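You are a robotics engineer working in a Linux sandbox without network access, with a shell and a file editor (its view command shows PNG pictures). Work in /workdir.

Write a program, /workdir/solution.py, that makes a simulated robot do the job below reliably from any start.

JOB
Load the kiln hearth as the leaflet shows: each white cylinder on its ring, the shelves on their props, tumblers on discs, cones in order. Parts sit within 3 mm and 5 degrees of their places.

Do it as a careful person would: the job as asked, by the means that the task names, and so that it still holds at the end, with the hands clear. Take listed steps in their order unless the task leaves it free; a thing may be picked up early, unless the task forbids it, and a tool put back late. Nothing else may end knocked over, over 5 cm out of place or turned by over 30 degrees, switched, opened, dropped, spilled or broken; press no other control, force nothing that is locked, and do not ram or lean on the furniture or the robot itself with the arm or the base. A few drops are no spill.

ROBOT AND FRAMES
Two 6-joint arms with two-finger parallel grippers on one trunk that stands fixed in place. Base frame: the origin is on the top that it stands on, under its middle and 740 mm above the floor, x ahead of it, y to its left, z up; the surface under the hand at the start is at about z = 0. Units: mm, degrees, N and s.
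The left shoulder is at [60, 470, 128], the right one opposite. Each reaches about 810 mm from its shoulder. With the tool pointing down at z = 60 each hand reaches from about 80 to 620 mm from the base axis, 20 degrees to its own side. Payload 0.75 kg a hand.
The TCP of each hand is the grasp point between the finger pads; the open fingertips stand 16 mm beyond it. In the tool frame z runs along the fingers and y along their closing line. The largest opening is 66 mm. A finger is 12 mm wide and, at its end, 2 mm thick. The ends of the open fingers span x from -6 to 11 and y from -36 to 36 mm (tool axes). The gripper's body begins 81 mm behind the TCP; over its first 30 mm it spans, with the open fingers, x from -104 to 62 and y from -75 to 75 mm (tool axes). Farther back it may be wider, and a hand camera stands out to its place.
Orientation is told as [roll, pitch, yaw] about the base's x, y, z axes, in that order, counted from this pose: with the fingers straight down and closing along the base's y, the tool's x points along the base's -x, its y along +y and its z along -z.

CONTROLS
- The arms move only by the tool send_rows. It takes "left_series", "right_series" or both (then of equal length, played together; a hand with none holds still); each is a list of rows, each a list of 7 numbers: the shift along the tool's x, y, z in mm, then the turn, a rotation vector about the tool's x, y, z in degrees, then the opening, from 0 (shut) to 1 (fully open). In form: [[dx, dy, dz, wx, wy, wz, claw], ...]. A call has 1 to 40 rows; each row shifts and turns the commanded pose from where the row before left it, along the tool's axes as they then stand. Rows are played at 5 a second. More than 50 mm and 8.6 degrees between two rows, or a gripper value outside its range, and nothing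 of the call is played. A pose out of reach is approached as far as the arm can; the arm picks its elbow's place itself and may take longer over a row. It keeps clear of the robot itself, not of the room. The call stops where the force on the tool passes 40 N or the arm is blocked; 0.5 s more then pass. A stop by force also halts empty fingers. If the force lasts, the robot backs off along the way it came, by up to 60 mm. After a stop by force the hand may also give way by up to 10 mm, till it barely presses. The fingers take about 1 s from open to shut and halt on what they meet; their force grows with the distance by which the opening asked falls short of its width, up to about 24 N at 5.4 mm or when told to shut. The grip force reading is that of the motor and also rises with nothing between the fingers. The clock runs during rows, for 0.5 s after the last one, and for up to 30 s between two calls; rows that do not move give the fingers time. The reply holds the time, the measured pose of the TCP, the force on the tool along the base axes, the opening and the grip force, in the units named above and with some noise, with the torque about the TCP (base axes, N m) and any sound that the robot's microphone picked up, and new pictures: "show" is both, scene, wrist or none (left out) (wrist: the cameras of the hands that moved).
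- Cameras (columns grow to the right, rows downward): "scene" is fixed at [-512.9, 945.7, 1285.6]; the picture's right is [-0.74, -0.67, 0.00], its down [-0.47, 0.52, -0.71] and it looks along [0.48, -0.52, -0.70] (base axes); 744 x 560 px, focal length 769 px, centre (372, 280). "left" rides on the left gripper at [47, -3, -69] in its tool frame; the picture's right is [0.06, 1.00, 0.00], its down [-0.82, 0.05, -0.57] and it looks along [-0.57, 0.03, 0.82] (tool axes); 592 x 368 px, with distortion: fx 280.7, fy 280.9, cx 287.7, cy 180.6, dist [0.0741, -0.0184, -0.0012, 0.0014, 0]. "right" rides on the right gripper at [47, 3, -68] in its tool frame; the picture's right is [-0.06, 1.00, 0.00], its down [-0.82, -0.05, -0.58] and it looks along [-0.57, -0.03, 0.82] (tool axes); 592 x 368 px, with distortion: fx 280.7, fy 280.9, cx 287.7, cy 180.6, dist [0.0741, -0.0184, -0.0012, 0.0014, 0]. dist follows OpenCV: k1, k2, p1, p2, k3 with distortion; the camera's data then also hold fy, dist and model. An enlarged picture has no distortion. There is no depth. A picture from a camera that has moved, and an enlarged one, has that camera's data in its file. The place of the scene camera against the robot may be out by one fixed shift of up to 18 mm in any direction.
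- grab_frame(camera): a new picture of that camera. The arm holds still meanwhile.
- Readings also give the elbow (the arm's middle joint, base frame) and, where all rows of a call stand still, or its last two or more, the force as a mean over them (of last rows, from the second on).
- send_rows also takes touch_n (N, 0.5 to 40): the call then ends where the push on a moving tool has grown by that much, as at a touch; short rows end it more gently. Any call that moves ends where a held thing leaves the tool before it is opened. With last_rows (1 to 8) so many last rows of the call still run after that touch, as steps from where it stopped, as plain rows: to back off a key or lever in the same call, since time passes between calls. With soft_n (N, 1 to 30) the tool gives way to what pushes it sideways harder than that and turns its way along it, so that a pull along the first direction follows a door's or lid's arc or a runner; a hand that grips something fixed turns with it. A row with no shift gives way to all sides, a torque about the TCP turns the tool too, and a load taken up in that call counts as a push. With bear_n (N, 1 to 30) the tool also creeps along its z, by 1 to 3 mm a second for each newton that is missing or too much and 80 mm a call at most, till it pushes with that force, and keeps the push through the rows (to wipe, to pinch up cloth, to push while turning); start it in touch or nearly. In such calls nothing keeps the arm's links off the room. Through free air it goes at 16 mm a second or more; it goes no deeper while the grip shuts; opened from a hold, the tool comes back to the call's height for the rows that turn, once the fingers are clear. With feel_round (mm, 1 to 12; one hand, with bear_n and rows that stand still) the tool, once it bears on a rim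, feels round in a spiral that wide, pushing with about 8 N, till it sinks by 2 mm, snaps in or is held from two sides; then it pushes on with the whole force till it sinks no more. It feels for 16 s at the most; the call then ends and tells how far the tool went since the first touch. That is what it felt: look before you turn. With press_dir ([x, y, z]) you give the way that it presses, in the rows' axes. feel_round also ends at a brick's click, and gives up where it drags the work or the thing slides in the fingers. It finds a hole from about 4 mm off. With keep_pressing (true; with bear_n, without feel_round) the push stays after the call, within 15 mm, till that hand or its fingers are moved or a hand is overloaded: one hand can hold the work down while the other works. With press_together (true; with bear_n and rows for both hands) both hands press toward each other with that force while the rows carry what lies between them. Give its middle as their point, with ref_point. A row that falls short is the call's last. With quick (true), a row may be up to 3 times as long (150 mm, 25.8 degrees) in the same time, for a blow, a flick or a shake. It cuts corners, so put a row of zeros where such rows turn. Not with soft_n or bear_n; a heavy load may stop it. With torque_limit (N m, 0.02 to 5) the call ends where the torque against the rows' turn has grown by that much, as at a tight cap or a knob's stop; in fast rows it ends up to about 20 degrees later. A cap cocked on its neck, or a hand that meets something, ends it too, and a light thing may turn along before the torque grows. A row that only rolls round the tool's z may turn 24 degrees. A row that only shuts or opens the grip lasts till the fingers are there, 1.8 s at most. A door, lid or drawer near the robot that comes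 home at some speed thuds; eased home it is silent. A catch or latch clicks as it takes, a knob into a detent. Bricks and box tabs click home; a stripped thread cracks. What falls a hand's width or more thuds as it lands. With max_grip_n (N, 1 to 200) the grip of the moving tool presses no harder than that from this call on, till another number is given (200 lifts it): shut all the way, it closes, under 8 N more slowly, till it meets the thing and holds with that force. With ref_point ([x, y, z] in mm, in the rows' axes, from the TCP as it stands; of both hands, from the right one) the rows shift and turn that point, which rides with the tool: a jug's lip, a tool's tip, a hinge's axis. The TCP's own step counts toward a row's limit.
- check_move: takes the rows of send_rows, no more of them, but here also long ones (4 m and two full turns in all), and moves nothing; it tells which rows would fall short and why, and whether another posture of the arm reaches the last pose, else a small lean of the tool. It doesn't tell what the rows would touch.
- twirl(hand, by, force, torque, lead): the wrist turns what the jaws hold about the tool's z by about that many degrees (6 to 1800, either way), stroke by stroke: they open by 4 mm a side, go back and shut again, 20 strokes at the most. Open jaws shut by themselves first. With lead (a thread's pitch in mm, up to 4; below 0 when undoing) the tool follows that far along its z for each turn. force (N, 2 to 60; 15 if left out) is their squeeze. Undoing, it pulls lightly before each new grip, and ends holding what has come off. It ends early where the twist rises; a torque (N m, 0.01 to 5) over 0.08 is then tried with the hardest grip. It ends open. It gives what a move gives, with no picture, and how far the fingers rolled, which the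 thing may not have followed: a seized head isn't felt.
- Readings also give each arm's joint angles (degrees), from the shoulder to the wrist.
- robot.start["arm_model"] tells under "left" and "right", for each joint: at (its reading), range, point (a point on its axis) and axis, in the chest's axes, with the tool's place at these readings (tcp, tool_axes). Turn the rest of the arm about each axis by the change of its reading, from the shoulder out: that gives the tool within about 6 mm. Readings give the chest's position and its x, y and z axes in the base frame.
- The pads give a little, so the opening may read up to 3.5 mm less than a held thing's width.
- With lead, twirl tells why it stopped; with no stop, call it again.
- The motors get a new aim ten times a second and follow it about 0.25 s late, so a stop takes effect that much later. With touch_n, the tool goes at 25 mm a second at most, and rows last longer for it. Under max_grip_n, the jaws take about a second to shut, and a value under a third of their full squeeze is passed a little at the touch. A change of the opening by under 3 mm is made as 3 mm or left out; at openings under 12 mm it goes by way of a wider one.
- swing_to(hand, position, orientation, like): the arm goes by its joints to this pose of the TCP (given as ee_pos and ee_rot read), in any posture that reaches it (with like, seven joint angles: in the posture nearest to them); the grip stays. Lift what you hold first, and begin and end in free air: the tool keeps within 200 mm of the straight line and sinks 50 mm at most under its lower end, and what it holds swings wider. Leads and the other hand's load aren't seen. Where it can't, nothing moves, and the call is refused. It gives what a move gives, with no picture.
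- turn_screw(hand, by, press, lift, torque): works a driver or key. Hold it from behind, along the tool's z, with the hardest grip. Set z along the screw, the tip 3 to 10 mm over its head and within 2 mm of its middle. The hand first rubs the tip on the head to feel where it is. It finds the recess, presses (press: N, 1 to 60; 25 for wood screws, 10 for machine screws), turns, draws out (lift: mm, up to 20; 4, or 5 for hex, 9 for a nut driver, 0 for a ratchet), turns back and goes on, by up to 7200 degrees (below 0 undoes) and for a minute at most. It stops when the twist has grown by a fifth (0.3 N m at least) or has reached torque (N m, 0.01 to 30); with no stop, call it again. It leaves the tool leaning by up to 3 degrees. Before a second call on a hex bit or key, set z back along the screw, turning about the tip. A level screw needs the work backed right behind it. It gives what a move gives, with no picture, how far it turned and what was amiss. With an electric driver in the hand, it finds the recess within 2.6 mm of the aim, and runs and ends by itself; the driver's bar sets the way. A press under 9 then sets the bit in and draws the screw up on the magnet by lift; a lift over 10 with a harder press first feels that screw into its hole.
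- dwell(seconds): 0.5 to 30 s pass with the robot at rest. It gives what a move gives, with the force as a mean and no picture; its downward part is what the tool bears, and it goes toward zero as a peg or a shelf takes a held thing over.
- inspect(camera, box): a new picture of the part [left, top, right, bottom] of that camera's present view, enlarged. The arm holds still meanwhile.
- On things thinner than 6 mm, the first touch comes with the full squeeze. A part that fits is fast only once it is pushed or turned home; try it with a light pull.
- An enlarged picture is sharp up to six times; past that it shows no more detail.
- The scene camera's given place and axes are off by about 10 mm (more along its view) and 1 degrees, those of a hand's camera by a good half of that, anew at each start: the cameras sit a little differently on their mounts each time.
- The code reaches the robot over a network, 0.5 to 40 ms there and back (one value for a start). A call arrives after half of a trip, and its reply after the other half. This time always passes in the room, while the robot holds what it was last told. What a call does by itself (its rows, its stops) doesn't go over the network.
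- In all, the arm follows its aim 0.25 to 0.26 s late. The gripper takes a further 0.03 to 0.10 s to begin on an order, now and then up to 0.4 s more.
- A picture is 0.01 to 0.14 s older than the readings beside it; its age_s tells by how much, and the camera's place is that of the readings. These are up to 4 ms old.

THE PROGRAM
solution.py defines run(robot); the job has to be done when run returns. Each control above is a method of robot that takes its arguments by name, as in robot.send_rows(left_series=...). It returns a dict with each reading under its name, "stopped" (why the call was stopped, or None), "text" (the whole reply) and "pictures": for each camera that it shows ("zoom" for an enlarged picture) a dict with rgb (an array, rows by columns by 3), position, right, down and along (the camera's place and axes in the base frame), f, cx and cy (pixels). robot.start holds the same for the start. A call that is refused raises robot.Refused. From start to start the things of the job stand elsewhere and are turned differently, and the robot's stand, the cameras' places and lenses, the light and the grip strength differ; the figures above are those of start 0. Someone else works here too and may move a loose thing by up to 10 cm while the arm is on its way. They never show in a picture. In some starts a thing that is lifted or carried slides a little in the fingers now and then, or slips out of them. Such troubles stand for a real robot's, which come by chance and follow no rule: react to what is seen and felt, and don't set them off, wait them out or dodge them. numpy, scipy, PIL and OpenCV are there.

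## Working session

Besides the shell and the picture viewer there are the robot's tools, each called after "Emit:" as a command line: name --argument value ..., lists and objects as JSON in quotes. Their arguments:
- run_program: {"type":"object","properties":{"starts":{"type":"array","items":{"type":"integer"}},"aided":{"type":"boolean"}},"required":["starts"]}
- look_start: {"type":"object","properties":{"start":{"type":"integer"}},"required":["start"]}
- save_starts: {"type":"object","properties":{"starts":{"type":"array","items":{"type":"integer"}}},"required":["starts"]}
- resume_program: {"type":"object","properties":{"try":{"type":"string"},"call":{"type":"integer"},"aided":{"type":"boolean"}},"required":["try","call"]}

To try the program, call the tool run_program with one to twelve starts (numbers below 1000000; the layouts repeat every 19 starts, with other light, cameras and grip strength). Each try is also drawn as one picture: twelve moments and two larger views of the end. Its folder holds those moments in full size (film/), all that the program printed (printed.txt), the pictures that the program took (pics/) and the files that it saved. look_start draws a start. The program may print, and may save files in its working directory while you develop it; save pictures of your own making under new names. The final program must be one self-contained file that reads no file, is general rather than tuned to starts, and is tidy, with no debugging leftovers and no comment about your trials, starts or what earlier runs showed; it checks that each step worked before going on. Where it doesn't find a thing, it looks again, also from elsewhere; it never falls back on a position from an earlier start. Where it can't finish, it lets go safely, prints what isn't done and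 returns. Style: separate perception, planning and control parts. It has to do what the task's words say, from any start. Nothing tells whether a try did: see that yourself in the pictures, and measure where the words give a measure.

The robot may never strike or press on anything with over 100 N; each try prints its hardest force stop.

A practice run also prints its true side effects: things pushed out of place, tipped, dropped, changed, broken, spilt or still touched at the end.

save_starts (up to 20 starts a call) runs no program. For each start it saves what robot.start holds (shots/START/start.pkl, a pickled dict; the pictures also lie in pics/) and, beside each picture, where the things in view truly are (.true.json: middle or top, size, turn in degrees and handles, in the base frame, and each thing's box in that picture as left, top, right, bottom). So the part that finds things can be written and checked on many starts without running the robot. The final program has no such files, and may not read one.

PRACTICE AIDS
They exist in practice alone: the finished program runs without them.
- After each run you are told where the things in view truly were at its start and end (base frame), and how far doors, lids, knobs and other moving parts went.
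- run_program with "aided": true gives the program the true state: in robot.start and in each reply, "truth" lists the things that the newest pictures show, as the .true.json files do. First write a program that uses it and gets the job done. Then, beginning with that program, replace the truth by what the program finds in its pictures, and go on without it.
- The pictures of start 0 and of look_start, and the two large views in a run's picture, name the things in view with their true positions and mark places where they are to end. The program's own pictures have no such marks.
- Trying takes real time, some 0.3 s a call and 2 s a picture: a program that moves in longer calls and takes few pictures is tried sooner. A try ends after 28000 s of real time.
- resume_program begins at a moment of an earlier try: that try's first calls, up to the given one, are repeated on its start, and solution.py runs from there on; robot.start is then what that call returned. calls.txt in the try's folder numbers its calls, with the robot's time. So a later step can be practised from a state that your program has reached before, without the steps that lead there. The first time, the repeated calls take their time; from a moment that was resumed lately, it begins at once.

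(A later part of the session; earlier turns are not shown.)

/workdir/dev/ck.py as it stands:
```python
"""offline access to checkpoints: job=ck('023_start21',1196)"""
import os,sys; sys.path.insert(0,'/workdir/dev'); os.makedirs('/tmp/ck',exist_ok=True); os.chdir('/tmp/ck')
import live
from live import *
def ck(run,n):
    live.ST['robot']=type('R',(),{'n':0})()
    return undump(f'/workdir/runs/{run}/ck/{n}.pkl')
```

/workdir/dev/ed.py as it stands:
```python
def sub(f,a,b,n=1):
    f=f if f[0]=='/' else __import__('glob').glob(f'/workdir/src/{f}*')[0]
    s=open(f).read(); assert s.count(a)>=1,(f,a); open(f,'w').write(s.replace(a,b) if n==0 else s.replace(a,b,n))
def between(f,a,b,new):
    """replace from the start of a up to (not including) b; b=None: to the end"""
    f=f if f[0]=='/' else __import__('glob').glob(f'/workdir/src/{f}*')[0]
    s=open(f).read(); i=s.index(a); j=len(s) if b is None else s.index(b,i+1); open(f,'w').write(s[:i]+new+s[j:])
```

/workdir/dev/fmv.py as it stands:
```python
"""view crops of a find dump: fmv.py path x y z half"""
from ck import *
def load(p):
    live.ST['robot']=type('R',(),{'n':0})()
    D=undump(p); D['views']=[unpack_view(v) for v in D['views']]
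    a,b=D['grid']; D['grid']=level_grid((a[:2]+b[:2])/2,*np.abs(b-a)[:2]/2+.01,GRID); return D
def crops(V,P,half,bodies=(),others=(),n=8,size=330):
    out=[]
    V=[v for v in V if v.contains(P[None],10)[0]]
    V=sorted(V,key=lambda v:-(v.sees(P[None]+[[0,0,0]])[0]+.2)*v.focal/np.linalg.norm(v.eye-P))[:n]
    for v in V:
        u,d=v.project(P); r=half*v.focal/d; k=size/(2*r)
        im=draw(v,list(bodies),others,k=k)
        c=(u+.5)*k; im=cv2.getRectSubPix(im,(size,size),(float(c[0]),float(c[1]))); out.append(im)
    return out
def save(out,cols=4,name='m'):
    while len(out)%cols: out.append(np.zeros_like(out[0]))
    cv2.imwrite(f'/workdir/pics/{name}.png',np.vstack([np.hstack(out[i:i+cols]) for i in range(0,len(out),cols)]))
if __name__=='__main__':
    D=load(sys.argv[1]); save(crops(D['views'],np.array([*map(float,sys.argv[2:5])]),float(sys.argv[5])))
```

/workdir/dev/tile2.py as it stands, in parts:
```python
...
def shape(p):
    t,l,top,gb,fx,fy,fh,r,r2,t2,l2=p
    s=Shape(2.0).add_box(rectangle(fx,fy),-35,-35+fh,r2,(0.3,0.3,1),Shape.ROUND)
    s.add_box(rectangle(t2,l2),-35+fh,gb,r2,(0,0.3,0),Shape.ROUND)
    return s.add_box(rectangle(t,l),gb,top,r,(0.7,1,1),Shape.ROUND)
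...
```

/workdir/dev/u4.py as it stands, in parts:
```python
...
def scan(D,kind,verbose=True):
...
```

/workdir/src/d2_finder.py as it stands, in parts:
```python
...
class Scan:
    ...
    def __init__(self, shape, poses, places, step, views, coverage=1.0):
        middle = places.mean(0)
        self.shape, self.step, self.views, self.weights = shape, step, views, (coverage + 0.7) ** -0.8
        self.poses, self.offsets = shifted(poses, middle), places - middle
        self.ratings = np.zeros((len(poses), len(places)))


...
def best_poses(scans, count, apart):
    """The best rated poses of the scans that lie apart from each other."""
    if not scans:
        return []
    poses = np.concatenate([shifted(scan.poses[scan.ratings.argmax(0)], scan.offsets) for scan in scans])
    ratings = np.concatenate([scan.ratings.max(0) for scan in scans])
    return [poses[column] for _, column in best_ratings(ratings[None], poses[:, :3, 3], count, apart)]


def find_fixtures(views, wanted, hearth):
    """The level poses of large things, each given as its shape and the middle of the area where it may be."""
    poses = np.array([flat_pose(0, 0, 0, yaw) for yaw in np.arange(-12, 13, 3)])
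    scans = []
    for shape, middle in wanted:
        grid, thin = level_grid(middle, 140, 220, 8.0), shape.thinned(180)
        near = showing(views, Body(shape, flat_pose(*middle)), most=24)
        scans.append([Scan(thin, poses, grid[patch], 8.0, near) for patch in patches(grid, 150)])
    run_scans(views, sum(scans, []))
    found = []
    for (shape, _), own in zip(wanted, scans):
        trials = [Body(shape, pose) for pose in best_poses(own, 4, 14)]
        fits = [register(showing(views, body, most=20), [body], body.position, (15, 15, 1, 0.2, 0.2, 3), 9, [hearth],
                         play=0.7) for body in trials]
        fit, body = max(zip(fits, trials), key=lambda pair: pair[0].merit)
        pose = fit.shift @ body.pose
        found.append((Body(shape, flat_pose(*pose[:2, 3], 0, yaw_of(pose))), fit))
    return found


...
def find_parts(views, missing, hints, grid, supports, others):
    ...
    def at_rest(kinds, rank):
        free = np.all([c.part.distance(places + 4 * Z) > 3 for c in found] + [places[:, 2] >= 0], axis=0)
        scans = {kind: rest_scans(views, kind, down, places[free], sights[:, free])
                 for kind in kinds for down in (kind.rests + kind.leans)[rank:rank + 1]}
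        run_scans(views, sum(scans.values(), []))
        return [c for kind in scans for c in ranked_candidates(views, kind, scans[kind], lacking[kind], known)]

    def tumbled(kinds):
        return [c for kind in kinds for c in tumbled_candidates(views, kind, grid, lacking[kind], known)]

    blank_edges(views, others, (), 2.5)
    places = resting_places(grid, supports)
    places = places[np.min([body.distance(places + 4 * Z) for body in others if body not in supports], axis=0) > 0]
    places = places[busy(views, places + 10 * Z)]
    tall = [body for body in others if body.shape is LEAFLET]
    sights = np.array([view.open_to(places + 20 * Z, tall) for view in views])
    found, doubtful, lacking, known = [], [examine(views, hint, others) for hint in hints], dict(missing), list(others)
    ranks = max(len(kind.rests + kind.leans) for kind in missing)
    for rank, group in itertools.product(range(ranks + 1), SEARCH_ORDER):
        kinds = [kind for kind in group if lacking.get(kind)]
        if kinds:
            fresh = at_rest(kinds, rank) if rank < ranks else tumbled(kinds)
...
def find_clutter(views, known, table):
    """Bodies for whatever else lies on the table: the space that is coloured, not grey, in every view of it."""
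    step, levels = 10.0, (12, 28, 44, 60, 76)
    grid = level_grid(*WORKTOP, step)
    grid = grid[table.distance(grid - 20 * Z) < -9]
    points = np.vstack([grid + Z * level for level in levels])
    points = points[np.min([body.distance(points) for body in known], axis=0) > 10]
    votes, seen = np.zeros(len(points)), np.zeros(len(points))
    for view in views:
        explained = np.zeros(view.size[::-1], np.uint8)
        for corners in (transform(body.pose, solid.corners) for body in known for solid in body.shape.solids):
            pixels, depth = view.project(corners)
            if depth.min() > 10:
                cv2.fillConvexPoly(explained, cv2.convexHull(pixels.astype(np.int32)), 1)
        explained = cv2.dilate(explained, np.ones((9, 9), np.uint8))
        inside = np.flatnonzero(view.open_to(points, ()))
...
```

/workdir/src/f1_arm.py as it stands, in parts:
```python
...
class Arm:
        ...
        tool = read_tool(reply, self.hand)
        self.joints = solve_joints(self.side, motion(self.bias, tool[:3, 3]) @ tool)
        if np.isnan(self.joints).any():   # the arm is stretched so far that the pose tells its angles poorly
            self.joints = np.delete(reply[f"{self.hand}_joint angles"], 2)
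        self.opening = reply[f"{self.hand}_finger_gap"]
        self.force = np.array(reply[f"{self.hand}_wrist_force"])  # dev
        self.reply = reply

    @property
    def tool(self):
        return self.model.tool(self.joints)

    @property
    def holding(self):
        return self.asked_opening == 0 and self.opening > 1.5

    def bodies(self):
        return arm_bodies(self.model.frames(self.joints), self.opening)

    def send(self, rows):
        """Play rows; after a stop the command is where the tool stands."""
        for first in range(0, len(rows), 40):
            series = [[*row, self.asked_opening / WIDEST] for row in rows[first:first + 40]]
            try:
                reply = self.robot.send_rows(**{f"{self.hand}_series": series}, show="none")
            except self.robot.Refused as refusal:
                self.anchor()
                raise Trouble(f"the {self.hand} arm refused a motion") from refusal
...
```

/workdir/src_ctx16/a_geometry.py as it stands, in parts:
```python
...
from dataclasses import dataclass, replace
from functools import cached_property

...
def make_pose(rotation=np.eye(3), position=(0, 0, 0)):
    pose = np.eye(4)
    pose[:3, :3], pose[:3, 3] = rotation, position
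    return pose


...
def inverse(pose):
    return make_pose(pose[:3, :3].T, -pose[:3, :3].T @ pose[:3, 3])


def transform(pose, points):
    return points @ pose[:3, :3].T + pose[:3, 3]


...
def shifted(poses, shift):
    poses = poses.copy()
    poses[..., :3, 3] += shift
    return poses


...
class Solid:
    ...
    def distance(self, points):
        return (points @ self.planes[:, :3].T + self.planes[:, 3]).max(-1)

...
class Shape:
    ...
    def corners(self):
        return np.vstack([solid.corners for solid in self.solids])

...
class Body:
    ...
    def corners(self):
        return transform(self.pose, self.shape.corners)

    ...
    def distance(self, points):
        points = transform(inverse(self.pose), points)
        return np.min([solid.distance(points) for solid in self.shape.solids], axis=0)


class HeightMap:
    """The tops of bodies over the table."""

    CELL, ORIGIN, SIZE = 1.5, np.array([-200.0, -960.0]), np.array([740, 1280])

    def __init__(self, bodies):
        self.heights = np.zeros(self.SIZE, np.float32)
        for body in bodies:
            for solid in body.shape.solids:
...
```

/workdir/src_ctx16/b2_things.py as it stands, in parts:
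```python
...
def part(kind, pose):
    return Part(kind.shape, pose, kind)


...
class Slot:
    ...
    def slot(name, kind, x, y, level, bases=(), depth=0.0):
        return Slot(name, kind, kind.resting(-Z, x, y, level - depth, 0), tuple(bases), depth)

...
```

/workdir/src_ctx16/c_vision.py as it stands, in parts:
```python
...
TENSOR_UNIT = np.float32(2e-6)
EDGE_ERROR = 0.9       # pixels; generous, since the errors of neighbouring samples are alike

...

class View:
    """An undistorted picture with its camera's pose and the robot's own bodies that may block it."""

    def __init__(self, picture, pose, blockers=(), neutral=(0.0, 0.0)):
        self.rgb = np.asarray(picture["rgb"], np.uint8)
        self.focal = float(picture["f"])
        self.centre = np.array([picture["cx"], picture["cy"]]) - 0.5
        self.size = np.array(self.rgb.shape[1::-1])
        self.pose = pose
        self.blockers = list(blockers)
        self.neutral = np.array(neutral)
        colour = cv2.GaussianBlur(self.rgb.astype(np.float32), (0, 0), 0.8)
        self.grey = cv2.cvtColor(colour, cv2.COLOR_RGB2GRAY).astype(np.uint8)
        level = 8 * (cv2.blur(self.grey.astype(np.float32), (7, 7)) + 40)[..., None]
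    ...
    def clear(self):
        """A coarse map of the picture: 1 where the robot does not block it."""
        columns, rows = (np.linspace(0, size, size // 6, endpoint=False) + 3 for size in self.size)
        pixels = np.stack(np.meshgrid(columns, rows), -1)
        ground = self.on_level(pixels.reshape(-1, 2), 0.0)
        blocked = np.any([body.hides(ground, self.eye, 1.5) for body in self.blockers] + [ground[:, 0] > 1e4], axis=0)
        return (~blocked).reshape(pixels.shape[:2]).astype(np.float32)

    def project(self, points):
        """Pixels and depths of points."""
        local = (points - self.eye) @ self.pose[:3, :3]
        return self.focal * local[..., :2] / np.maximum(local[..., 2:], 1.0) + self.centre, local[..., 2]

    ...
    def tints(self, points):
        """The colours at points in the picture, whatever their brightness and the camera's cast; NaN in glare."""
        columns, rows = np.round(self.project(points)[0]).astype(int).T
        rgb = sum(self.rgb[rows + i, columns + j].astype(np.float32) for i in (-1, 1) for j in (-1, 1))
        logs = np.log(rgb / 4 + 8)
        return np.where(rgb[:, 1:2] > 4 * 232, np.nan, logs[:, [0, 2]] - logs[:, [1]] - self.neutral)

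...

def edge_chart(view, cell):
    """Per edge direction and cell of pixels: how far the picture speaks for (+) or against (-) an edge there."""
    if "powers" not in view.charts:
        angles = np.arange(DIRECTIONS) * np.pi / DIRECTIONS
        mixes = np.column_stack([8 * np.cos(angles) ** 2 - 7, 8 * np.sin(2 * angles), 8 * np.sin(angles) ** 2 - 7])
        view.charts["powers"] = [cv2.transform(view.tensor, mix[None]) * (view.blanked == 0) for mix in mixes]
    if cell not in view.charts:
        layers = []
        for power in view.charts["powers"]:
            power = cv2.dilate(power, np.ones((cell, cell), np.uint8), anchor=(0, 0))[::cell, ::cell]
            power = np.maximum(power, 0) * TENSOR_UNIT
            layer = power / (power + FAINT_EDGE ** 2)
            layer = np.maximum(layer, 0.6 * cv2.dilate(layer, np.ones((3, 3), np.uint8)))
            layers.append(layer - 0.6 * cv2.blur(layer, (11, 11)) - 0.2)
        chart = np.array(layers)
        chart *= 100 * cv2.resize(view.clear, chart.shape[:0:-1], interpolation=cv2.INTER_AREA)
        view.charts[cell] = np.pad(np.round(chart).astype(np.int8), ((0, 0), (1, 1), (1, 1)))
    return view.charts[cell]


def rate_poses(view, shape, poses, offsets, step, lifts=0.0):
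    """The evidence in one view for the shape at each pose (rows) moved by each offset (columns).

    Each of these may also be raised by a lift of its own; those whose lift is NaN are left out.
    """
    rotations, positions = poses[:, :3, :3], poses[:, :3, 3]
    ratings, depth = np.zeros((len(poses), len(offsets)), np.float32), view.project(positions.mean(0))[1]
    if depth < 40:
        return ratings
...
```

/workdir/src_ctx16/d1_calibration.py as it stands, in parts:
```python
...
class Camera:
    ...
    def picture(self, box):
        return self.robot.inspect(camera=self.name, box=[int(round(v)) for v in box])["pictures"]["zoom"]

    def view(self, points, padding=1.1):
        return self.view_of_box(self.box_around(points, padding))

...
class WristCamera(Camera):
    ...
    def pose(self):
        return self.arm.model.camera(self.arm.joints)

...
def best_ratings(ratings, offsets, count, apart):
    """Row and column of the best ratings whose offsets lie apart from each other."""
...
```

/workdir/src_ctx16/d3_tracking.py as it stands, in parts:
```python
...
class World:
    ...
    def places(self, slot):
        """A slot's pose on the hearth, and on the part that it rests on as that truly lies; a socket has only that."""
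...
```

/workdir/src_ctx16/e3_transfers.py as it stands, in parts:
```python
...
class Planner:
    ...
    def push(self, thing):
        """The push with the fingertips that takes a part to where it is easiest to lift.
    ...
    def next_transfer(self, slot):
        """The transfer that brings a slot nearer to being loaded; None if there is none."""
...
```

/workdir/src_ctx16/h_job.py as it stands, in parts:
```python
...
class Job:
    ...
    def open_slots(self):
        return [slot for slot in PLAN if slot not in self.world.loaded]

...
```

```bash
cd /workdir; cp -r src src_ctx17; grep -n "\.tensor\|\.grey\|\.blanked\|\.rgb\|\.charts" src/*.py | cut -c1-150; cat dev/ed.py; cat src/e3_transfers.py
```

```text
src/c_vision.py:26:        self.rgb = np.asarray(picture["rgb"], np.uint8)
src/c_vision.py:29:        self.size = np.array(self.rgb.shape[1::-1])
src/c_vision.py:33:        colour = cv2.GaussianBlur(self.rgb.astype(np.float32), (0, 0), 0.8)
src/c_vision.py:34:        self.grey = cv2.cvtColor(colour, cv2.COLOR_RGB2GRAY).astype(np.uint8)
src/c_vision.py:35:        level = 8 * (cv2.blur(self.grey.astype(np.float32), (7, 7)) + 40)[..., None]
src/c_vision.py:39:        self.tensor = np.round(tensor / TENSOR_UNIT / largest).astype(np.int16)
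src/c_vision.py:40:        self.blanked = np.zeros_like(self.grey)
src/c_vision.py:41:        self.charts = {}
src/c_vision.py:97:        rgb = sum(self.rgb[rows + i, columns + j].astype(np.float32) for i in (-1, 1) for j in (-1, 1))
src/c_vision.py:113:        xx, xy, yy = np.moveaxis(sample(self.tensor, pixels) * TENSOR_UNIT, -1, 0)
src/c_vision.py:155:            cv2.polylines(view.blanked, list(np.round(8 * pixels).astype(np.int32)), False, 1, stroke, shift=3)
src/c_vision.py:156:            view.charts.clear()
src/c_vision.py:176:    grey = sample(view.grey, rows).astype(float)
src/c_vision.py:177:    free = sample(view.blanked, rows) == 0
src/c_vision.py:243:    if "powers" not in view.charts:
src/c_vision.py:246:        view.charts["powers"] = [cv2.transform(view.tensor, mix[None]) * (view.blanked == 0) for mix in mixes]
src/c_vision.py:247:    if cell not in view.charts:
src/c_vision.py:249:        for power in view.charts["powers"]:
src/c_vision.py:257:        view.charts[cell] = np.pad(np.round(chart).astype(np.int8), ((0, 0), (1, 1), (1, 1)))
src/c_vision.py:258:    return view.charts[cell]
src/d2_finder.py:73:        for cell in [cell for cell in view.charts if cell == "powers" or cell < 4]:
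src/d2_finder.py:74:            del view.charts[cell]
src/d2_finder.py:134:            edged = ((view.tensor[::2, ::2, 0] + view.tensor[::2, ::2, 2] * 1.0) * TENSOR_UNIT > FAINT_EDGE ** 2)
src/d2_finder.py:135:            free = cv2.distanceTransform(~edged | view.blanked[::2, ::2], cv2.DIST_L2, 3)
src/d2_finder.py:210:            view.charts.pop("powers", None)
def sub(f,a,b,n=1):
    f=f if f[0]=='/' else __import__('glob').glob(f'/workdir/src/{f}*')[0]
    s=open(f).read(); assert s.count(a)>=1,(f,a); open(f,'w').write(s.replace(a,b) if n==0 else s.replace(a,b,n))
def between(f,a,b,new):
    """replace from the start of a up to (not including) b; b=None: to the end"""
    f=f if f[0]=='/' else __import__('glob').glob(f'/workdir/src/{f}*')[0]
    s=open(f).read(); i=s.index(a); j=len(s) if b is None else s.index(b,i+1); open(f,'w').write(s[:i]+new+s[j:])


# ======================================================================================================
# Planning: the transfers that take a part to its place
# ======================================================================================================

@dataclass
class Transfer:
    """One hand takes a part with one grasp and sets it down at a goal; the cost includes what must follow."""
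    thing: Part
    arm: object
    grasp: Grasps
    tool: np.ndarray
    skew: float
    goal: np.ndarray
    final: bool
    cost: float


def way_out(tool):
    """The direction nearest to up in which open fingers slide off a part."""
    return unit(Z - tool[:3, 1] * tool[2, 1])


def lookout(model, tool, opening, obstacles):
    """A pose back from a grasp, from which the hand's camera sees the part and the way down to it is free."""
    hover = shifted(tool, HOVER * way_out(tool))
    for distance, share in itertools.product((110, 80, 140, 55), (0, 0.35, 0.7, 1)):
        pose = shifted(tool, distance * unit((1 - share) * way_out(tool) - share * tool[:3, 2]))
        _, row, depth = transform(inverse(pose @ model.mount), transform(tool, 20 * Z))
        joints = model.joints(straight_line(pose, hover, 15.0))
        if abs(row) < 0.5 * depth and joint_room(joints).min() > 1:
            gaps = arm_clearance(model, joints, opening, obstacles, limit=16)
            if gaps.min() >= gaps[-1] - 1:
                return pose
    return hover


def relay_poses(kind, relief, world, near, downs):
    """Poses in which a part can be set down on free spots."""
    poses = []
    for down in downs:
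        rest = kind.resting(down, 0, 0, 0, 0)
        radius = np.linalg.norm(transform(rest, kind.shape.corners)[:, :2], axis=1).max()
        spots = relief.free_spots(world, radius, near, 16 if len(downs) == 1 else 8)
        poses += [kind.resting(down, *spot, yaw) for spot in spots for yaw in kind.yaws(down, 30)]
    return np.array(poses).reshape(-1, 4, 4)


def overhanging_poses(kind, relief, world):
    """Poses in which a cone lies on a board with its thin half over the edge."""
    lying = kind.resting(kind.rests[1], 0, 0, BOARD_TOP, 0)
    outwards = turn(Z * -np.degrees(np.arctan2(lying[1, 2], lying[0, 2])))
    poses, corners = [], at_height(rectangle(*BOARD_SIZE), 0)
    for board, (start, end) in itertools.product(world.boards, zip(corners, np.roll(corners, -1, 0))):
        axes = np.column_stack([cross(unit(end - start), Z), unit(end - start), Z])
        poses += [board.pose @ make_pose(axes @ outwards, spot) @ lying for spot in along(start, end, 28.0)]
    poses = np.array(poses)
    return poses[(relief.room(shifted(poses, 5 * Z), kind.shape.solids[0].surface) > 11)
                 & world.on_table(poses[:, :3, 3])]


def laid_down(thing):
    """The part as it would lie at the table's level, if it fell over to the nearest of its rests."""
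    downs = np.array([(thing.pose @ thing.kind.symmetries)[:, :3, :3] @ down for down in thing.kind.rests])
    down = min(downs.reshape(-1, 3), key=lambda direction: direction[2])
    pose = motion(np.append(np.zeros(3), unit(cross(down, -Z)) * angle_between(down, -Z)), thing.position) @ thing.pose
    return part(thing.kind, shifted(pose, -transform(pose, thing.shape.corners)[:, 2].min() * Z))


def pushing_spots(thing, way):
    """Spots for the fingertips behind a steep side of a part: each with its gap to the part, and a cost."""
    axes = np.array([way, cross(Z, way), Z])
    points = thing.surface @ axes.T
    for side, height, gap in itertools.product((0.5, 0.15, 0.85), (0.25, 0.4, 0.7), (11, 19, 29)):
        _, across, up = points.min(0) + np.ptp(points, axis=0) * [0, side, height]
        lane = points[np.abs(points[:, 1] - across) < 7]
        back = lane[lane[:, 2] > up + 3, 0].min(initial=np.inf)
        if back < lane[:, 0].min(initial=np.inf) + 0.8 * (up - points[:, 2].min()) + 3:
            yield np.array([back - gap, across, up]) @ axes, gap, 10 * abs(side - 0.5) + 5 * height + gap / 8


def pick_costs(arm, thing, relief):
    """For each grasp on a part: its cost, the tool's pose and its skew, which is tried if nothing else is easy."""
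    grasps, options = GRASPS[thing.kind], []
    for skew in SKEWS:
        costs, tools = station_costs(arm.model, thing.kind, thing.pose[None], grasps.skewed(skew), relief, arm.joints)
        options.append((costs[0] + 0.9 * abs(skew), tools[0], np.full(len(grasps.costs), skew)))
        if options[0][0].min() < 15 or thing.kind in (DISC, SHELF):
            break
    columns = [np.array(column) for column in zip(*options)]
    return [column[columns[0].argmin(0), np.arange(len(grasps.costs))] for column in columns]


def plan_placing(arm, thing, width, goals, relief):
    """The best of the goals for a part as it lies in the fingers, turned as suits the hand.

    Also returns from how high the part has to be let go, if the fingertips would touch down before it.
    """
    grip = inverse(thing.pose) @ arm.tool
    grasp = Grasps(grip[None], np.array([width]), transform(grip, PADS)[None], np.zeros(1))
    for drop in (0.0, 1.5, 3.0, 4.5):
        costs, tools = station_costs(arm.model, thing.kind, shifted(goals, drop * Z), grasp, relief, arm.joints)
        if costs.min(initial=np.inf) < np.inf:
            return shifted(tools[costs.argmin(), 0] @ inverse(grip), -drop * Z), drop
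    raise Trouble(f"the {thing.kind.name} can't be set down as it is held")


class Planner:
    """Chooses the next transfer, and shuns those that have failed."""

    def __init__(self, world, arms):
        self.world, self.arms = world, arms
        self.random = np.random.default_rng(0)
        self.failures = []   # transfers, each with how much it counts against its grasp

    def penalties(self, kind):
        """For each arm and grasp, a cost that grows ever faster with the failures of grasps like it."""
        grasps = GRASPS[kind]
        counts = np.zeros((len(self.arms), len(grasps.costs)))
        for failed, weight in self.failures:
            if failed.thing.kind is kind:
                angles = angle_between(grasps.tools[:, :3, 2], failed.grasp.tools[:3, 2])
                alike = np.exp(-(angles / 15) ** 2) * (np.abs(grasps.widths - failed.grasp.widths) < 1)
                counts += weight * np.outer([1.0 if arm is failed.arm else 0.4 for arm in self.arms], alike)
        return 2 * counts + 3 * counts ** 2

    def transfer(self, thing, target, ignored=()):
        """The first transfer of the best way that brings a part to the target; with none, to any free spot.

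        A way is one transfer, or leads over up to three free spots where the part is taken anew.
        """
        kind, grasps, relief = thing.kind, GRASPS[thing.kind], Relief(self.world.bodies(thing, *ignored))
        handling = grasps.costs + self.penalties(kind)
        everything = np.ones(handling.shape, bool)

        def costs_at(poses, wanted):
            costs = np.full((len(poses), *wanted.shape), np.inf)
            for index, arm in enumerate(self.arms):
                costs[:, index, wanted[index]] = station_costs(arm.model, kind, poses, grasps[wanted[index]], relief)[0]
            return costs

        def cheapest(totals, goals, final):
            goal, arm, grasp = np.unravel_index(totals.argmin(), totals.shape)
            return Transfer(thing, self.arms[arm], grasps[grasp], tools[arm, grasp], skews[arm, grasp],
                            goals[goal], final, totals.min())

        picks, tools, skews = map(np.array, zip(*(pick_costs(arm, thing, relief) for arm in self.arms)))
        picks, ends = picks + handling, [thing.pose] if target is None else [thing.pose, target]
        places = np.full(picks.shape, np.inf) if target is None else costs_at(target[None], everything)[0]
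        best = cheapest((picks + places)[None], [target], True)
        least = picks.min() + (0 if target is None else (places + handling).min() + RELAY_COST)
        for downs in (kind.rests[:1], kind.rests):
            if least == np.inf or best.cost < least + (1.5 if len(downs) == 1 else 15):
                break
            relays = relay_poses(kind, relief, self.world, np.array(ends)[:, :3, 3], downs)
            if kind in CONES and len(downs) > 1:
                relays = np.vstack([relays, overhanging_poses(kind, relief, self.world)])
            if len(relays):
                wanted = (picks < picks.min() + 8) | (places < places.min() + 5) if len(downs) == 1 else everything
                stations = costs_at(relays, wanted)
                onward, arrivals = np.zeros(len(relays)), places
                for _ in range(0 if target is None else 3):
                    onward = (stations + handling + arrivals).min((1, 2)) + RELAY_COST
                    arrivals = np.minimum(places, (stations + onward[:, None, None]).min(0))
                onward += np.linalg.norm(relays[:, None, :3, 3] - np.array(ends)[:, :3, 3], axis=2).sum(1) / 500
                relayed = cheapest(picks + stations + onward[:, None, None], relays, False)
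                best = relayed if relayed.cost < best.cost else best
        return best

    def push_outcomes(self, thing, shifts, relief):
        """For rows of ever longer shifts: how hard a part is to lift once it is pushed so far; infinite if it jams."""
        points, flat = thing.surface, laid_down(thing)
        sunk = (relief.widened(-4)[relief.indices(points + shifts[..., None, :])] - points[:, 2]).max(-1)
        levels = relief.height(flat.surface + shifts[..., None, :]).max(-1)
        free = np.maximum.accumulate(sunk, axis=1) < sunk[0, 0] + 5
        free &= self.world.on_table(flat.position + shifts)
        lying, lifts = free & (levels < max(SLAT_TOP, points[:, 2].min()) + 2), np.where(free, 40.0, np.inf)
        poses = shifted(np.tile(flat.pose, (lying.sum(), 1, 1)), shifts[lying] + np.outer(levels[lying], Z))
        grasps = GRASPS[thing.kind]
        for arm in self.arms:
            costs = station_costs(arm.model, thing.kind, poses, grasps, relief)[0] + grasps.costs
            lifts[lying] = np.minimum(lifts[lying], costs.min(1))
        return lifts + np.maximum(shoulder_distance(flat.position + shifts) - 560, 0) / 10

    def push(self, thing):
        """The push with the fingertips that takes a part to where it is easiest to lift.

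        Its outcome is hard to foresee, so the choice among pushes that seem alike is left to chance.
        """
        ways, lengths = at_height(polygon(1, 16), 0), np.arange(-20, 220, 10)
        relief, with_thing = Relief(self.world.bodies(thing)), Relief(self.world.bodies())
        outcomes = self.push_outcomes(thing, ways[:, None] * np.maximum(lengths, 0)[:, None], relief)
        outcomes += np.where(lengths < 25, np.inf, lengths / 25) + self.random.uniform(0, 6, (len(ways), 1))
        fan = [make_pose(turn(Z * yaw)) @ tool for tool, *_ in grasp_fan(np.zeros(3), Y, 0, depth=0.0, step=15)
               if tool[2, 2] < -0.6 for yaw in range(0, 360, 20)]
        options = [(row, shifted(tool, spot), gap, cost) for row, way in enumerate(ways) if outcomes[row].min() < np.inf
                   for spot, gap, cost in pushing_spots(thing, way) for tool in fan]
        plans, tried = [], np.array([failed.tool[:3, 3] for failed, _ in self.failures]).reshape(-1, 3)
        for arm in self.arms if options else ():
            rows, tools, gaps, costs = map(np.array, zip(*options))
            costs = costs + hand_costs(arm.model, tools, 2 * FINGER_GAP, with_thing)
            costs += 8 * (np.linalg.norm(tools[:, None, :3, 3] - tried, axis=2) < 12).sum(1)
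            best = np.argsort(costs + outcomes[rows].min(1))[:1500]
            shifts = np.maximum(lengths + gaps[best, None] - 6, 0)[..., None] * ways[rows[best], None]
            on_way = shifted(tools[best].repeat(len(lengths), axis=0), shifts.reshape(-1, 3))
            on_way = hand_costs(arm.model, on_way, 2 * FINGER_GAP, relief).reshape(len(best), -1)
            totals = costs[best, None] + np.maximum.accumulate(on_way, axis=1) + outcomes[rows[best]]
            row, length = np.unravel_index(totals.argmin(), totals.shape)
            tool, goal = tools[best[row]], shifted(thing.pose, shifts[row, length])
            fingertips = Grasps(inverse(thing.pose) @ tool, 0.0, np.zeros(3), 0.0)
            plans.append(Transfer(thing, arm, fingertips, tool, 0, goal, False, totals.min()))
        return min((plan for plan in plans if plan.cost < np.inf), key=lambda plan: plan.cost, default=None)

    def with_clearing(self, transfer, target, kept=()):
        """The transfer, or one that takes a neighbour out of its way if that is worth it."""
        thing = transfer.thing
        spots = np.array([thing.position] if target is None else [thing.position, target[:3, 3]])
        gaps = {other: other.distance(spots).min() - thing.shape.bounds[1]
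                for other in self.world.loose if other is not thing and other not in kept}
        near = sorted((other for other in gaps if gaps[other] < 70), key=gaps.get)
        if transfer.cost < 12 or not near or self.transfer(thing, target, near).cost + 9 >= transfer.cost:
            return transfer
        costs = {other: self.transfer(thing, target, [other]).cost for other in near[:4]}
        for other in sorted(costs, key=costs.get):
            clearing = self.transfer(other, None)
            if not kept:
                clearing = self.with_clearing(clearing, None, [thing])
            if clearing.cost < np.inf and (transfer.cost == np.inf or clearing.cost + costs[other] < transfer.cost):
                return clearing
        return transfer

    def topmost(self, thing, spare_riders=True):
        """The part itself or, if others lie over it, the one of them that has to go first."""
        lifted = [part(thing.kind, shifted(thing.pose, height * Z)) for height in (8, 25, 50)]
        spared = self.world.riders(thing) if spare_riders else []
        over = [other for other in self.world.parts if other.position[2] > thing.position[2] + 2
                and other not in spared and any(overlap(body, other, 2.5) for body in lifted)]
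        return self.topmost(max(over, key=lambda other: other.position[2]), False) if over else thing

    def options(self, slot):
        """Parts, each with the pose that it has to be taken to (None: out of the way), to get on with a slot."""
        place, loose = part(slot.kind, self.world.target(slot)), self.world.loose
        lifted = part(slot.kind, shifted(place.pose, 2 * Z))
        there = [thing for thing in loose if overlap(lifted, thing, -3.0)]
        if self.topmost(place) not in [place, *there]:
            return [(self.topmost(place), None)]
        strangers = [thing for thing in there if thing.kind is not slot.kind or len(there) > 1]
        things = self.world.strays or strangers or there or [thing for thing in loose if thing.kind is slot.kind]
        if not things:   # the part may be hidden under one that does not lie flat
            things = [thing for thing in loose if misplacement(thing, laid_down(thing).pose)[1] > 8]
        return [(top, place.pose if top is thing and top.kind is slot.kind and there in ([], [top]) else None)
                for thing in things for top in [self.topmost(thing)]]

    def next_transfer(self, slot):
        """The transfer that brings a slot nearer to being loaded; None if there is none."""
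        plans = [(self.transfer(thing, target), target) for thing, target in self.options(slot)]
        for transfer, target in sorted(plans, key=lambda plan: plan[0].cost + 10 * (plan[1] is None)):
            transfer = self.with_clearing(transfer, target)
            if transfer.cost < np.inf:
                return transfer
        for stray in self.world.strays:   # the load shuts it in, and has to make way
            gaps = {thing: thing.distance(stray.corners).min() for thing in self.world.loaded.values()}
            if min(gaps.values(), default=np.inf) < 70:
                return self.removal(min(gaps, key=gaps.get))
        return None

    def removal(self, thing):
        """The transfer that takes a part, or what lies over it, to a free spot; None if there is none."""
        transfer = self.with_clearing(self.transfer(self.topmost(thing, False), None), None)
        return transfer if transfer.cost < np.inf else None

    def next_push(self, slot):
        """A push that frees one of the parts for a slot; None if there is none."""
        return next(filter(None, (self.push(thing) for thing, _ in self.options(slot))), None)
```

```bash
cd /workdir/dev; python - <<'EOF'
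from ed import *
sub('a_','from functools import cached_property','from functools import cached_property, lru_cache')
between('c_','        colour = cv2.GaussianBlur(self.rgb','    @property\n    def eye','''        self.blanked = np.zeros(self.rgb.shape[:2], np.uint8)

''')
sub('c_','''class View:
    """An undistorted''','''@lru_cache(maxsize=20)
def edge_maps(view):
    """A view's brightness and its structure tensor; they are large, so only the latest are kept."""
    colour = cv2.GaussianBlur(view.rgb.astype(np.float32), (0, 0), 0.8)
    grey = cv2.cvtColor(colour, cv2.COLOR_RGB2GRAY).astype(np.uint8)
    level = 8 * (cv2.blur(grey.astype(np.float32), (7, 7)) + 40)
    dx, dy = (cv2.Sobel(colour, cv2.CV_32F, *order) for order in ((1, 0), (0, 1)))
    products = [cv2.transform(a * b, np.ones((1, 3))) / level ** 2 for a, b in ((dx, dx), (dx, dy), (dy, dy))]
    xx, xy, yy = (cv2.GaussianBlur(product, (0, 0), 0.8) for product in products)
    units = np.maximum(np.maximum(xx, yy) / 32000, TENSOR_UNIT)
    return grey, cv2.merge([np.round(product / units).astype(np.int16) for product in (xx, xy, yy)])


class View:
    """An undistorted''')
sub('c_','''    @property
    def eye(self):
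        return self.pose[:3, 3]
''','''    @property
    def eye(self):
        return self.pose[:3, 3]

    @property
    def grey(self):
        return edge_maps(self)[0]

    @property
    def tensor(self):
        return edge_maps(self)[1]
''')
sub('c_','''stroke, shift=3)
            view.charts.clear()
''','''stroke, shift=3)
    edge_chart.cache_clear()
''')
between('c_','def edge_chart(view, cell):','def rate_poses','''@lru_cache(maxsize=8)
def edge_chart(view, cell):
    """Per edge direction and cell of pixels: how far the picture speaks for (+) or against (-) an edge there."""
    layers, free = [], view.blanked == 0
    for angle in np.arange(DIRECTIONS) * np.pi / DIRECTIONS:
        mix = np.array([[8 * np.cos(angle) ** 2 - 7, 8 * np.sin(2 * angle), 8 * np.sin(angle) ** 2 - 7]])
        power = cv2.dilate(cv2.transform(view.tensor, mix) * free, np.ones((cell, cell), np.uint8), anchor=(0, 0))
        power = np.maximum(power[::cell, ::cell], 0) * TENSOR_UNIT
        layer = power / (power + FAINT_EDGE ** 2)
        layer = np.maximum(layer, 0.6 * cv2.dilate(layer, np.ones((3, 3), np.uint8)))
        layers.append(layer - 0.6 * cv2.blur(layer, (11, 11)) - 0.2)
    chart = np.array(layers)
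    chart *= 100 * cv2.resize(view.clear, chart.shape[:0:-1], interpolation=cv2.INTER_AREA)
    return np.pad(np.round(chart).astype(np.int8), ((0, 0), (1, 1), (1, 1)))


''')
sub('d2','''        for cell in [cell for cell in view.charts if cell == "powers" or cell < 4]:
            del view.charts[cell]
''','')
sub('d2','''            view.charts.pop("powers", None)
''','')
sub('d2','self.ratings = np.zeros((len(poses), len(places)))','self.ratings = np.zeros((len(poses), len(places)), np.float32)')
EOF
cat > t_maps.py <<'EOF'
from fmv import *
D=load('/workdir/runs/052_start355/fm/214_find.pkl'); V=D['views']
def old(rgb):
    colour = cv2.GaussianBlur(rgb.astype(np.float32), (0, 0), 0.8)
    grey = cv2.cvtColor(colour, cv2.COLOR_RGB2GRAY).astype(np.uint8)
    level = 8 * (cv2.blur(grey.astype(np.float32), (7, 7)) + 40)[..., None]
    dx, dy = (cv2.Sobel(colour, cv2.CV_32F, *order) / level for order in ((1, 0), (0, 1)))
    tensor = cv2.GaussianBlur(np.dstack([dot(dx, dx), dot(dx, dy), dot(dy, dy)]), (0, 0), 0.8)
    largest = np.maximum(np.maximum(tensor[..., :1], tensor[..., 2:]) / TENSOR_UNIT / 32000, 1)
    return np.round(tensor / TENSOR_UNIT / largest).astype(np.int16)
for v in V[3],V[10],V[-3]:
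    t=time.process_time(); a=old(v.rgb); t1=time.process_time(); b=v.tensor; t2=time.process_time(); v.clear
    ts=[]
    for c in (2,4,8):
        t3=time.process_time(); edge_chart(v,c); ts.append(time.process_time()-t3)
    print(np.abs(a.astype(int)-b).max(),b.dtype,t1-t,t2-t1,ts)
EOF
python t_maps.py; sed -i "/^print('charts'/d" mem2.py; python mem2.py
```

```text
1 int16 0.01483010600000001 0.005040031999999917 [0.00888549400000005, 0.006653782000000108, 0.006413482999999998]
1 int16 0.010277113999999976 0.00405768300000009 [0.008635643000000082, 0.0066311919999999525, 0.006860952999999892]
1 int16 0.01941994700000005 0.011273963999999914 [0.01724162600000012, 0.01211576499999989, 0.011416214000000036]
import: rss 104 peak 127
views: rss 191 peak 191
74 Counter({(np.int64(592), np.int64(373)): 56, (np.int64(744), np.int64(560)): 18})
clear: rss 191 peak 191
   191 clear>hides>blocks
   191 clear>hides
   191 clear>hides>blocks>cross
fixtures: rss 289 peak 289
   289 find_fixtures>register>visible_edges>sees>hides
   289 register>visible_edges>sees>hides>blocks
   289 find_fixtures>register>visible_edges>sees
   289 find_fixtures>register>visible_edges>edges_seen_from
[367.54 221.77] -0.3 0.58; [ 361.   -368.94] -0.6 0.66; [522.3  -76.85] -0.7 0.74; [338.73 -73.83] -0.6 0.66; 13s
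parts: rss 403 peak 402
   403 sees>hides>blocks>unit>dot
   403 visible_edges>sees>hides>blocks>cross
   403 showing>sees>hides>blocks>cross
   403 colour_match>sees>hides>blocks>cross
   403 examine_with_twins>examine>showing>sees>hides
   403 register>visible_edges>sees>hides>blocks
   403 fit_from>register>visible_edges>sees>hides
   403 examine_with_twins>examine>fit_from>register>match_edges
   403 register>match_edges>edge_strength>tensor>edge_maps
   403 fit_from>register>match_edges>edge_strength>sample
   403 examine>fit_from>register>match_edges>edge_strength
   403 examine>fit_from>register>visible_edges>sees
   403 register>visible_edges>edges_seen_from>unit>dot
   403 examine_with_twins>examine>fit_from>register>visible_edges
142s [('blue tumbler', array([ 383.1, -366.2,   35.1]), '0.90'), ('tile', array([ 408.3, -624.7,   35. ]), '0.82'), ('shelf', array([379.1, 221.4,  21.6]), '0.69'), ('shelf', array([469.1, 220.6,  21.6]), '0.70'), ('disc', array([ 500.1, -588.3,    4. ]), '0.84'), ('disc', array([ 316.2, -341.4,   12.8]), '0.87'), ('pink cone', array([ 306.2, -253.5,   39.1]), '0.79'), ('purple cone', array([ 386.5, -426.6,   39.1]), '0.82'), ('green tumbler', array([ 626.7, -357.1,   26.4]), '0.78'), ('yellow cone', array([  84.3, -281.4,   30.7]), '0.75'), ('wide cylinder', array([ 600.7, -500.4,   24.6]), '0.87'), ('prop', array([184.3, 174.2,  36.6]), '0.67'), ('prop', array([306.6, 203.5,  45.9]), '0.70'), ('medium cylinder', array([ 282.1, -571.6,   27.1]), '0.92'), ('prop', array([316.8, 331.4,  46. ]), '0.67'), ('narrow cylinder', array([ 298.2, -472.7,   38.9]), '0.93'), ('plaque', array([ 201.1, -308.6,   13.2]), '0.81'), ('prop', array([171.6, 352.3,  36.6]), '0.58')]
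clutter: rss 403 peak 402
   403 find_clutter>distance>distance
   403 find_clutter>distance
   403 find_clutter
```

```bash
cd /workdir/dev; python - <<'EOF'
from ed import *
sub('c_','''@lru_cache(maxsize=20)
def edge_maps(view):
    """A view's brightness and its structure tensor; they are large, so only the latest are kept."""
    colour = cv2.GaussianBlur(view.rgb.astype(np.float32), (0, 0), 0.8)''','''@lru_cache(maxsize=10)
def unpacked(view):
    return cv2.imdecode(view.packed, cv2.IMREAD_COLOR)


@lru_cache(maxsize=10)
def edge_maps(view):
    """A view's brightness and its structure tensor."""
    colour = cv2.GaussianBlur(view.rgb.astype(np.float32), (0, 0), 0.8)''')
sub('c_','''    """An undistorted picture with its camera's pose and the robot's own bodies that may block it."""
''','''    """An undistorted picture with its camera's pose and the robot's own bodies that may block it.

    There are many views at a time, so the pictures are kept packed, and only the latest in use lie ready.
    """
''')
sub('c_','''        self.rgb = np.asarray(picture["rgb"], np.uint8)
''','''        rgb = np.asarray(picture["rgb"], np.uint8)
        self.packed = cv2.imencode(".jpg", rgb, PACKING)[1]
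''')
sub('c_','self.size = np.array(self.rgb.shape[1::-1])','self.size = np.array(rgb.shape[1::-1])')
sub('c_','np.zeros(self.rgb.shape[:2], np.uint8)','np.zeros(rgb.shape[:2], np.uint8)')
sub('c_','''    @property
    def grey(self):''','''    @property
    def rgb(self):
        return unpacked(self)

    @property
    def grey(self):''')
sub('c_','''EDGE_ERROR = 0.9 ''','''PACKING = [cv2.IMWRITE_JPEG_QUALITY, 98, cv2.IMWRITE_JPEG_SAMPLING_FACTOR, cv2.IMWRITE_JPEG_SAMPLING_FACTOR_444]
EDGE_ERROR = 0.9 ''')
sub('c_','''        columns, rows = np.round(self.project(points)[0]).astype(int).T
''','''        if not len(points):
            return np.zeros((0, 2))
        columns, rows = np.round(self.project(points)[0]).astype(int).T
''')
sub('a_','''class HeightMap:''','''def clear_of(bodies, points, gap):
    """Which of many points lie farther than a gap from all the bodies."""
    clear = np.ones(len(points), bool)
    for body in bodies:
        local = transform(inverse(body.pose), points)
        for solid in body.shape.solids:
            near = clear & np.all((local > solid.corners.min(0) - gap) & (local < solid.corners.max(0) + gap), axis=1)
            clear[near] = solid.distance(local[near]) > gap
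    return clear


class HeightMap:''')
sub('d2','''        free = np.all([c.part.distance(places + 4 * Z) > 3 for c in found] + [places[:, 2] >= 0], axis=0)
''','''        free = clear_of([candidate.part for candidate in found], places + 4 * Z, 3)
''')
sub('d2','''    places = places[np.min([body.distance(places + 4 * Z) for body in others if body not in supports], axis=0) > 0]
''','''    places = places[clear_of([body for body in others if body not in supports], places + 4 * Z, 0)]
''')
sub('d2','''    points = points[np.min([body.distance(points) for body in known], axis=0) > 10]
''','''    points = points[clear_of(known, points, 10)]
''')
between('d2','''    poses = np.concatenate([shifted(scan.poses[scan''','''def find_fixtures''','''    ratings = np.concatenate([scan.ratings.max(0) for scan in scans])
    positions = np.vstack([scan.poses[scan.ratings.argmax(0), :3, 3] + scan.offsets for scan in scans])
    starts, poses = np.cumsum([0, *(len(scan.offsets) for scan in scans)]), []
    for _, column in best_ratings(ratings[None], positions, count, apart):
        index = np.searchsorted(starts, column, "right") - 1
        row = scans[index].ratings[:, column - starts[index]].argmax()
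        poses.append(make_pose(scans[index].poses[row, :3, :3], positions[column]))
    return poses


''')
EOF
sed -i 's/^rep(.import.); watch()/rep("import"); watch(int(os.environ.get("D",4))) if os.environ.get("W") else 0/' mem2.py; (W=1 timeout 560 python mem2.py | cut -c1-200 > /tmp/a.txt &  timeout 560 python mem2.py > /tmp/b.txt; wait); cat /tmp/a.txt /tmp/b.txt
```

```text
import: rss 104 peak 127 traced 0 0
views: rss 142 peak 142 traced 32 36
74 Counter({(np.int64(592), np.int64(373)): 56, (np.int64(744), np.int64(560)): 18})
clear: rss 144 peak 144 traced 35 39
   39 (min 33) clear>hides>blocks
   38 (min 33) clear>hides>blocks>cross
   37 (min 32) clear>hides>blocks>unit
fixtures: rss 229 peak 233 traced 60 112
   110 (min 36) find_fixtures>run_scans>rate_poses>edge_chart
   108 (min 59) find_fixtures>register>match_edges>edge_strength
   81 (min 38) find_fixtures>run_scans>rate_poses
   78 (min 38) find_fixtures>run_scans>rate_poses>edge_normals
[367.55 221.77] -0.3 0.58; [ 361.   -368.94] -0.6 0.66; [522.3  -76.86] -0.7 0.74; [338.73 -73.83] -0.6 0.66; 32s
parts: rss 276 peak 284 traced 69 149
   148 (min 70) find_parts>at_rest>run_scans>rate_poses
   142 (min 76) find_parts>at_rest>ranked_candidates>examine_with_twins
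   139 (min 75) find_parts>tumbled>tumbled_candidates>tumbled_poses
   122 (min 78) find_parts>at_rest>ranked_candidates>best_poses
   120 (min 75) find_parts>tumbled>tumbled_candidates>best_fitted
   120 (min 66) find_parts>busy>tensor>edge_maps
   115 (min 76) find_parts>tumbled>tumbled_candidates>examine_with_twins
   115 (min 70) find_parts>at_rest>run_scans
   115 (min 76) find_parts>at_rest>ranked_candidates>blends_in
   113 (min 80) find_parts>at_rest>rest_scans
   113 (min 73) find_parts>best_explanation>examine>fit_from
   112 (min 78) find_parts>at_rest>rest_scans>shows_colour
   112 (min 81) find_parts>at_rest>rest_scans>__init__
   102 (min 79) find_parts>at_rest
269s [('blue tumbler', array([ 383.1, -366.2,   35.1]), '0.90'), ('tile', array([ 408.3, -624.7,   35. ]), '0.82'), ('shelf', array([379.1, 221.4,  21.7]), '0.69'), ('shelf', array([469.1, 220.6,  21.
clutter: rss 276 peak 284 traced 72 77
   76 (min 69) find_clutter>open_to>contains>project
   76 (min 70) find_clutter>open_to>contains
   75 (min 68) find_clutter>distance>distance
import: rss 104 peak 127 traced 0 0
views: rss 140 peak 140 traced 0 0
74 Counter({(np.int64(592), np.int64(373)): 56, (np.int64(744), np.int64(560)): 18})
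clear: rss 141 peak 141 traced 0 0
fixtures: rss 232 peak 234 traced 0 0
[367.55 221.77] -0.3 0.58; [ 361.   -368.94] -0.6 0.66; [522.3  -76.86] -0.7 0.74; [338.73 -73.83] -0.6 0.66; 25s
parts: rss 272 peak 275 traced 0 0
154s [('blue tumbler', array([ 383.1, -366.2,   35.1]), '0.90'), ('tile', array([ 408.3, -624.7,   35. ]), '0.82'), ('shelf', array([379.1, 221.4,  21.7]), '0.69'), ('shelf', array([469.1, 220.6,  21.6]), '0.70'), ('disc', array([ 500.1, -588.3,    4. ]), '0.84'), ('disc', array([ 316.2, -341.4,   12.8]), '0.87'), ('pink cone', array([ 306.2, -253.5,   39.1]), '0.79'), ('purple cone', array([ 386.5, -426.6,   39.1]), '0.82'), ('green tumbler', array([ 626.6, -357.1,   26.4]), '0.78'), ('yellow cone', array([  84.3, -281.4,   30.7]), '0.75'), ('wide cylinder', array([ 600.7, -500.4,   24.6]), '0.87'), ('prop', array([184.3, 174.2,  36.6]), '0.67'), ('prop', array([306.6, 203.5,  45.9]), '0.69'), ('medium cylinder', array([ 282.1, -571.6,   27.1]), '0.92'), ('prop', array([316.8, 331.4,  46. ]), '0.67'), ('narrow cylinder', array([ 298.2, -472.7,   38.9]), '0.93'), ('plaque', array([ 201.1, -308.6,   13.2]), '0.81'), ('prop', array([171.6, 352.3,  36.6]), '0.58')]
clutter: rss 272 peak 275 traced 0 0
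```

```bash
cd /workdir/dev; cat > mem3.py <<'EOF'
from memlib import *
from ck import *
watch(4)
for run in sys.argv[1:]:
    ns=sorted(int(f[:-4]) for f in os.listdir(f'/workdir/runs/{run}/ck'))
    for n in ns[::3]:
        job=ck(run,n); slot=job.open_slots[0]; t=time.time()
        tr=job.planner.next_transfer(slot); rep(f'{n} {slot.name} {time.time()-t:.0f}s')
    report(6)
    job=ck(run,ns[0])
    for k in (YELLOW,SHELF,TILE):
        th=[p for p in job.world.parts if p.kind is k][0]; t=time.time(); job.planner.push(th); rep(f'push {k.name} {time.time()-t:.0f}s')
    report(6)
EOF
timeout 570 python mem3.py 055_start366
```

```text
121 narrow cylinder 4s: rss 112 peak 281 traced 0 172
221 medium cylinder 0s: rss 152 peak 281 traced 0 42
341 rear left prop 1s: rss 112 peak 281 traced 0 78
432 front left prop 0s: rss 152 peak 281 traced 0 42
574 left disc 0s: rss 152 peak 281 traced 0 42
706 blue tumbler 0s: rss 159 peak 281 traced 0 48
814 tile 0s: rss 159 peak 281 traced 0 42
953 purple cone 0s: rss 159 peak 281 traced 0 42
1054 purple cone 0s: rss 159 peak 281 traced 0 42
1139 purple cone 2s: rss 113 peak 281 traced 1 70
1257 plaque 0s: rss 154 peak 281 traced 1 42
   172 (min 23) next_transfer>with_clearing>transfer>costs_at
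   168 (min 23) next_transfer>transfer>costs_at>station_costs
   48 (min 23) next_transfer>transfer>pick_costs>station_costs
   42 (min 11) next_transfer>transfer>__init__
   42 (min 4) next_transfer>with_clearing>transfer>__init__
   36 (min 25) next_transfer>transfer>relay_poses>free_spots
push yellow cone 12s: rss 254 peak 804 traced 1 655
push shelf 2s: rss 258 peak 804 traced 1 261
push tile 7s: rss 201 peak 804 traced 1 463
   655 (min 70) push>hand_costs>hand_room>distance
   552 (min 59) push>hand_costs>hand_room
   296 (min 82) push>hand_costs>hand_room>dot
   289 (min 53) push>push_outcomes>station_costs>hand_costs
   129 (min 67) push>hand_costs>frames>link_frames
   128 (min 53) push>hand_costs>frames>offsets
```

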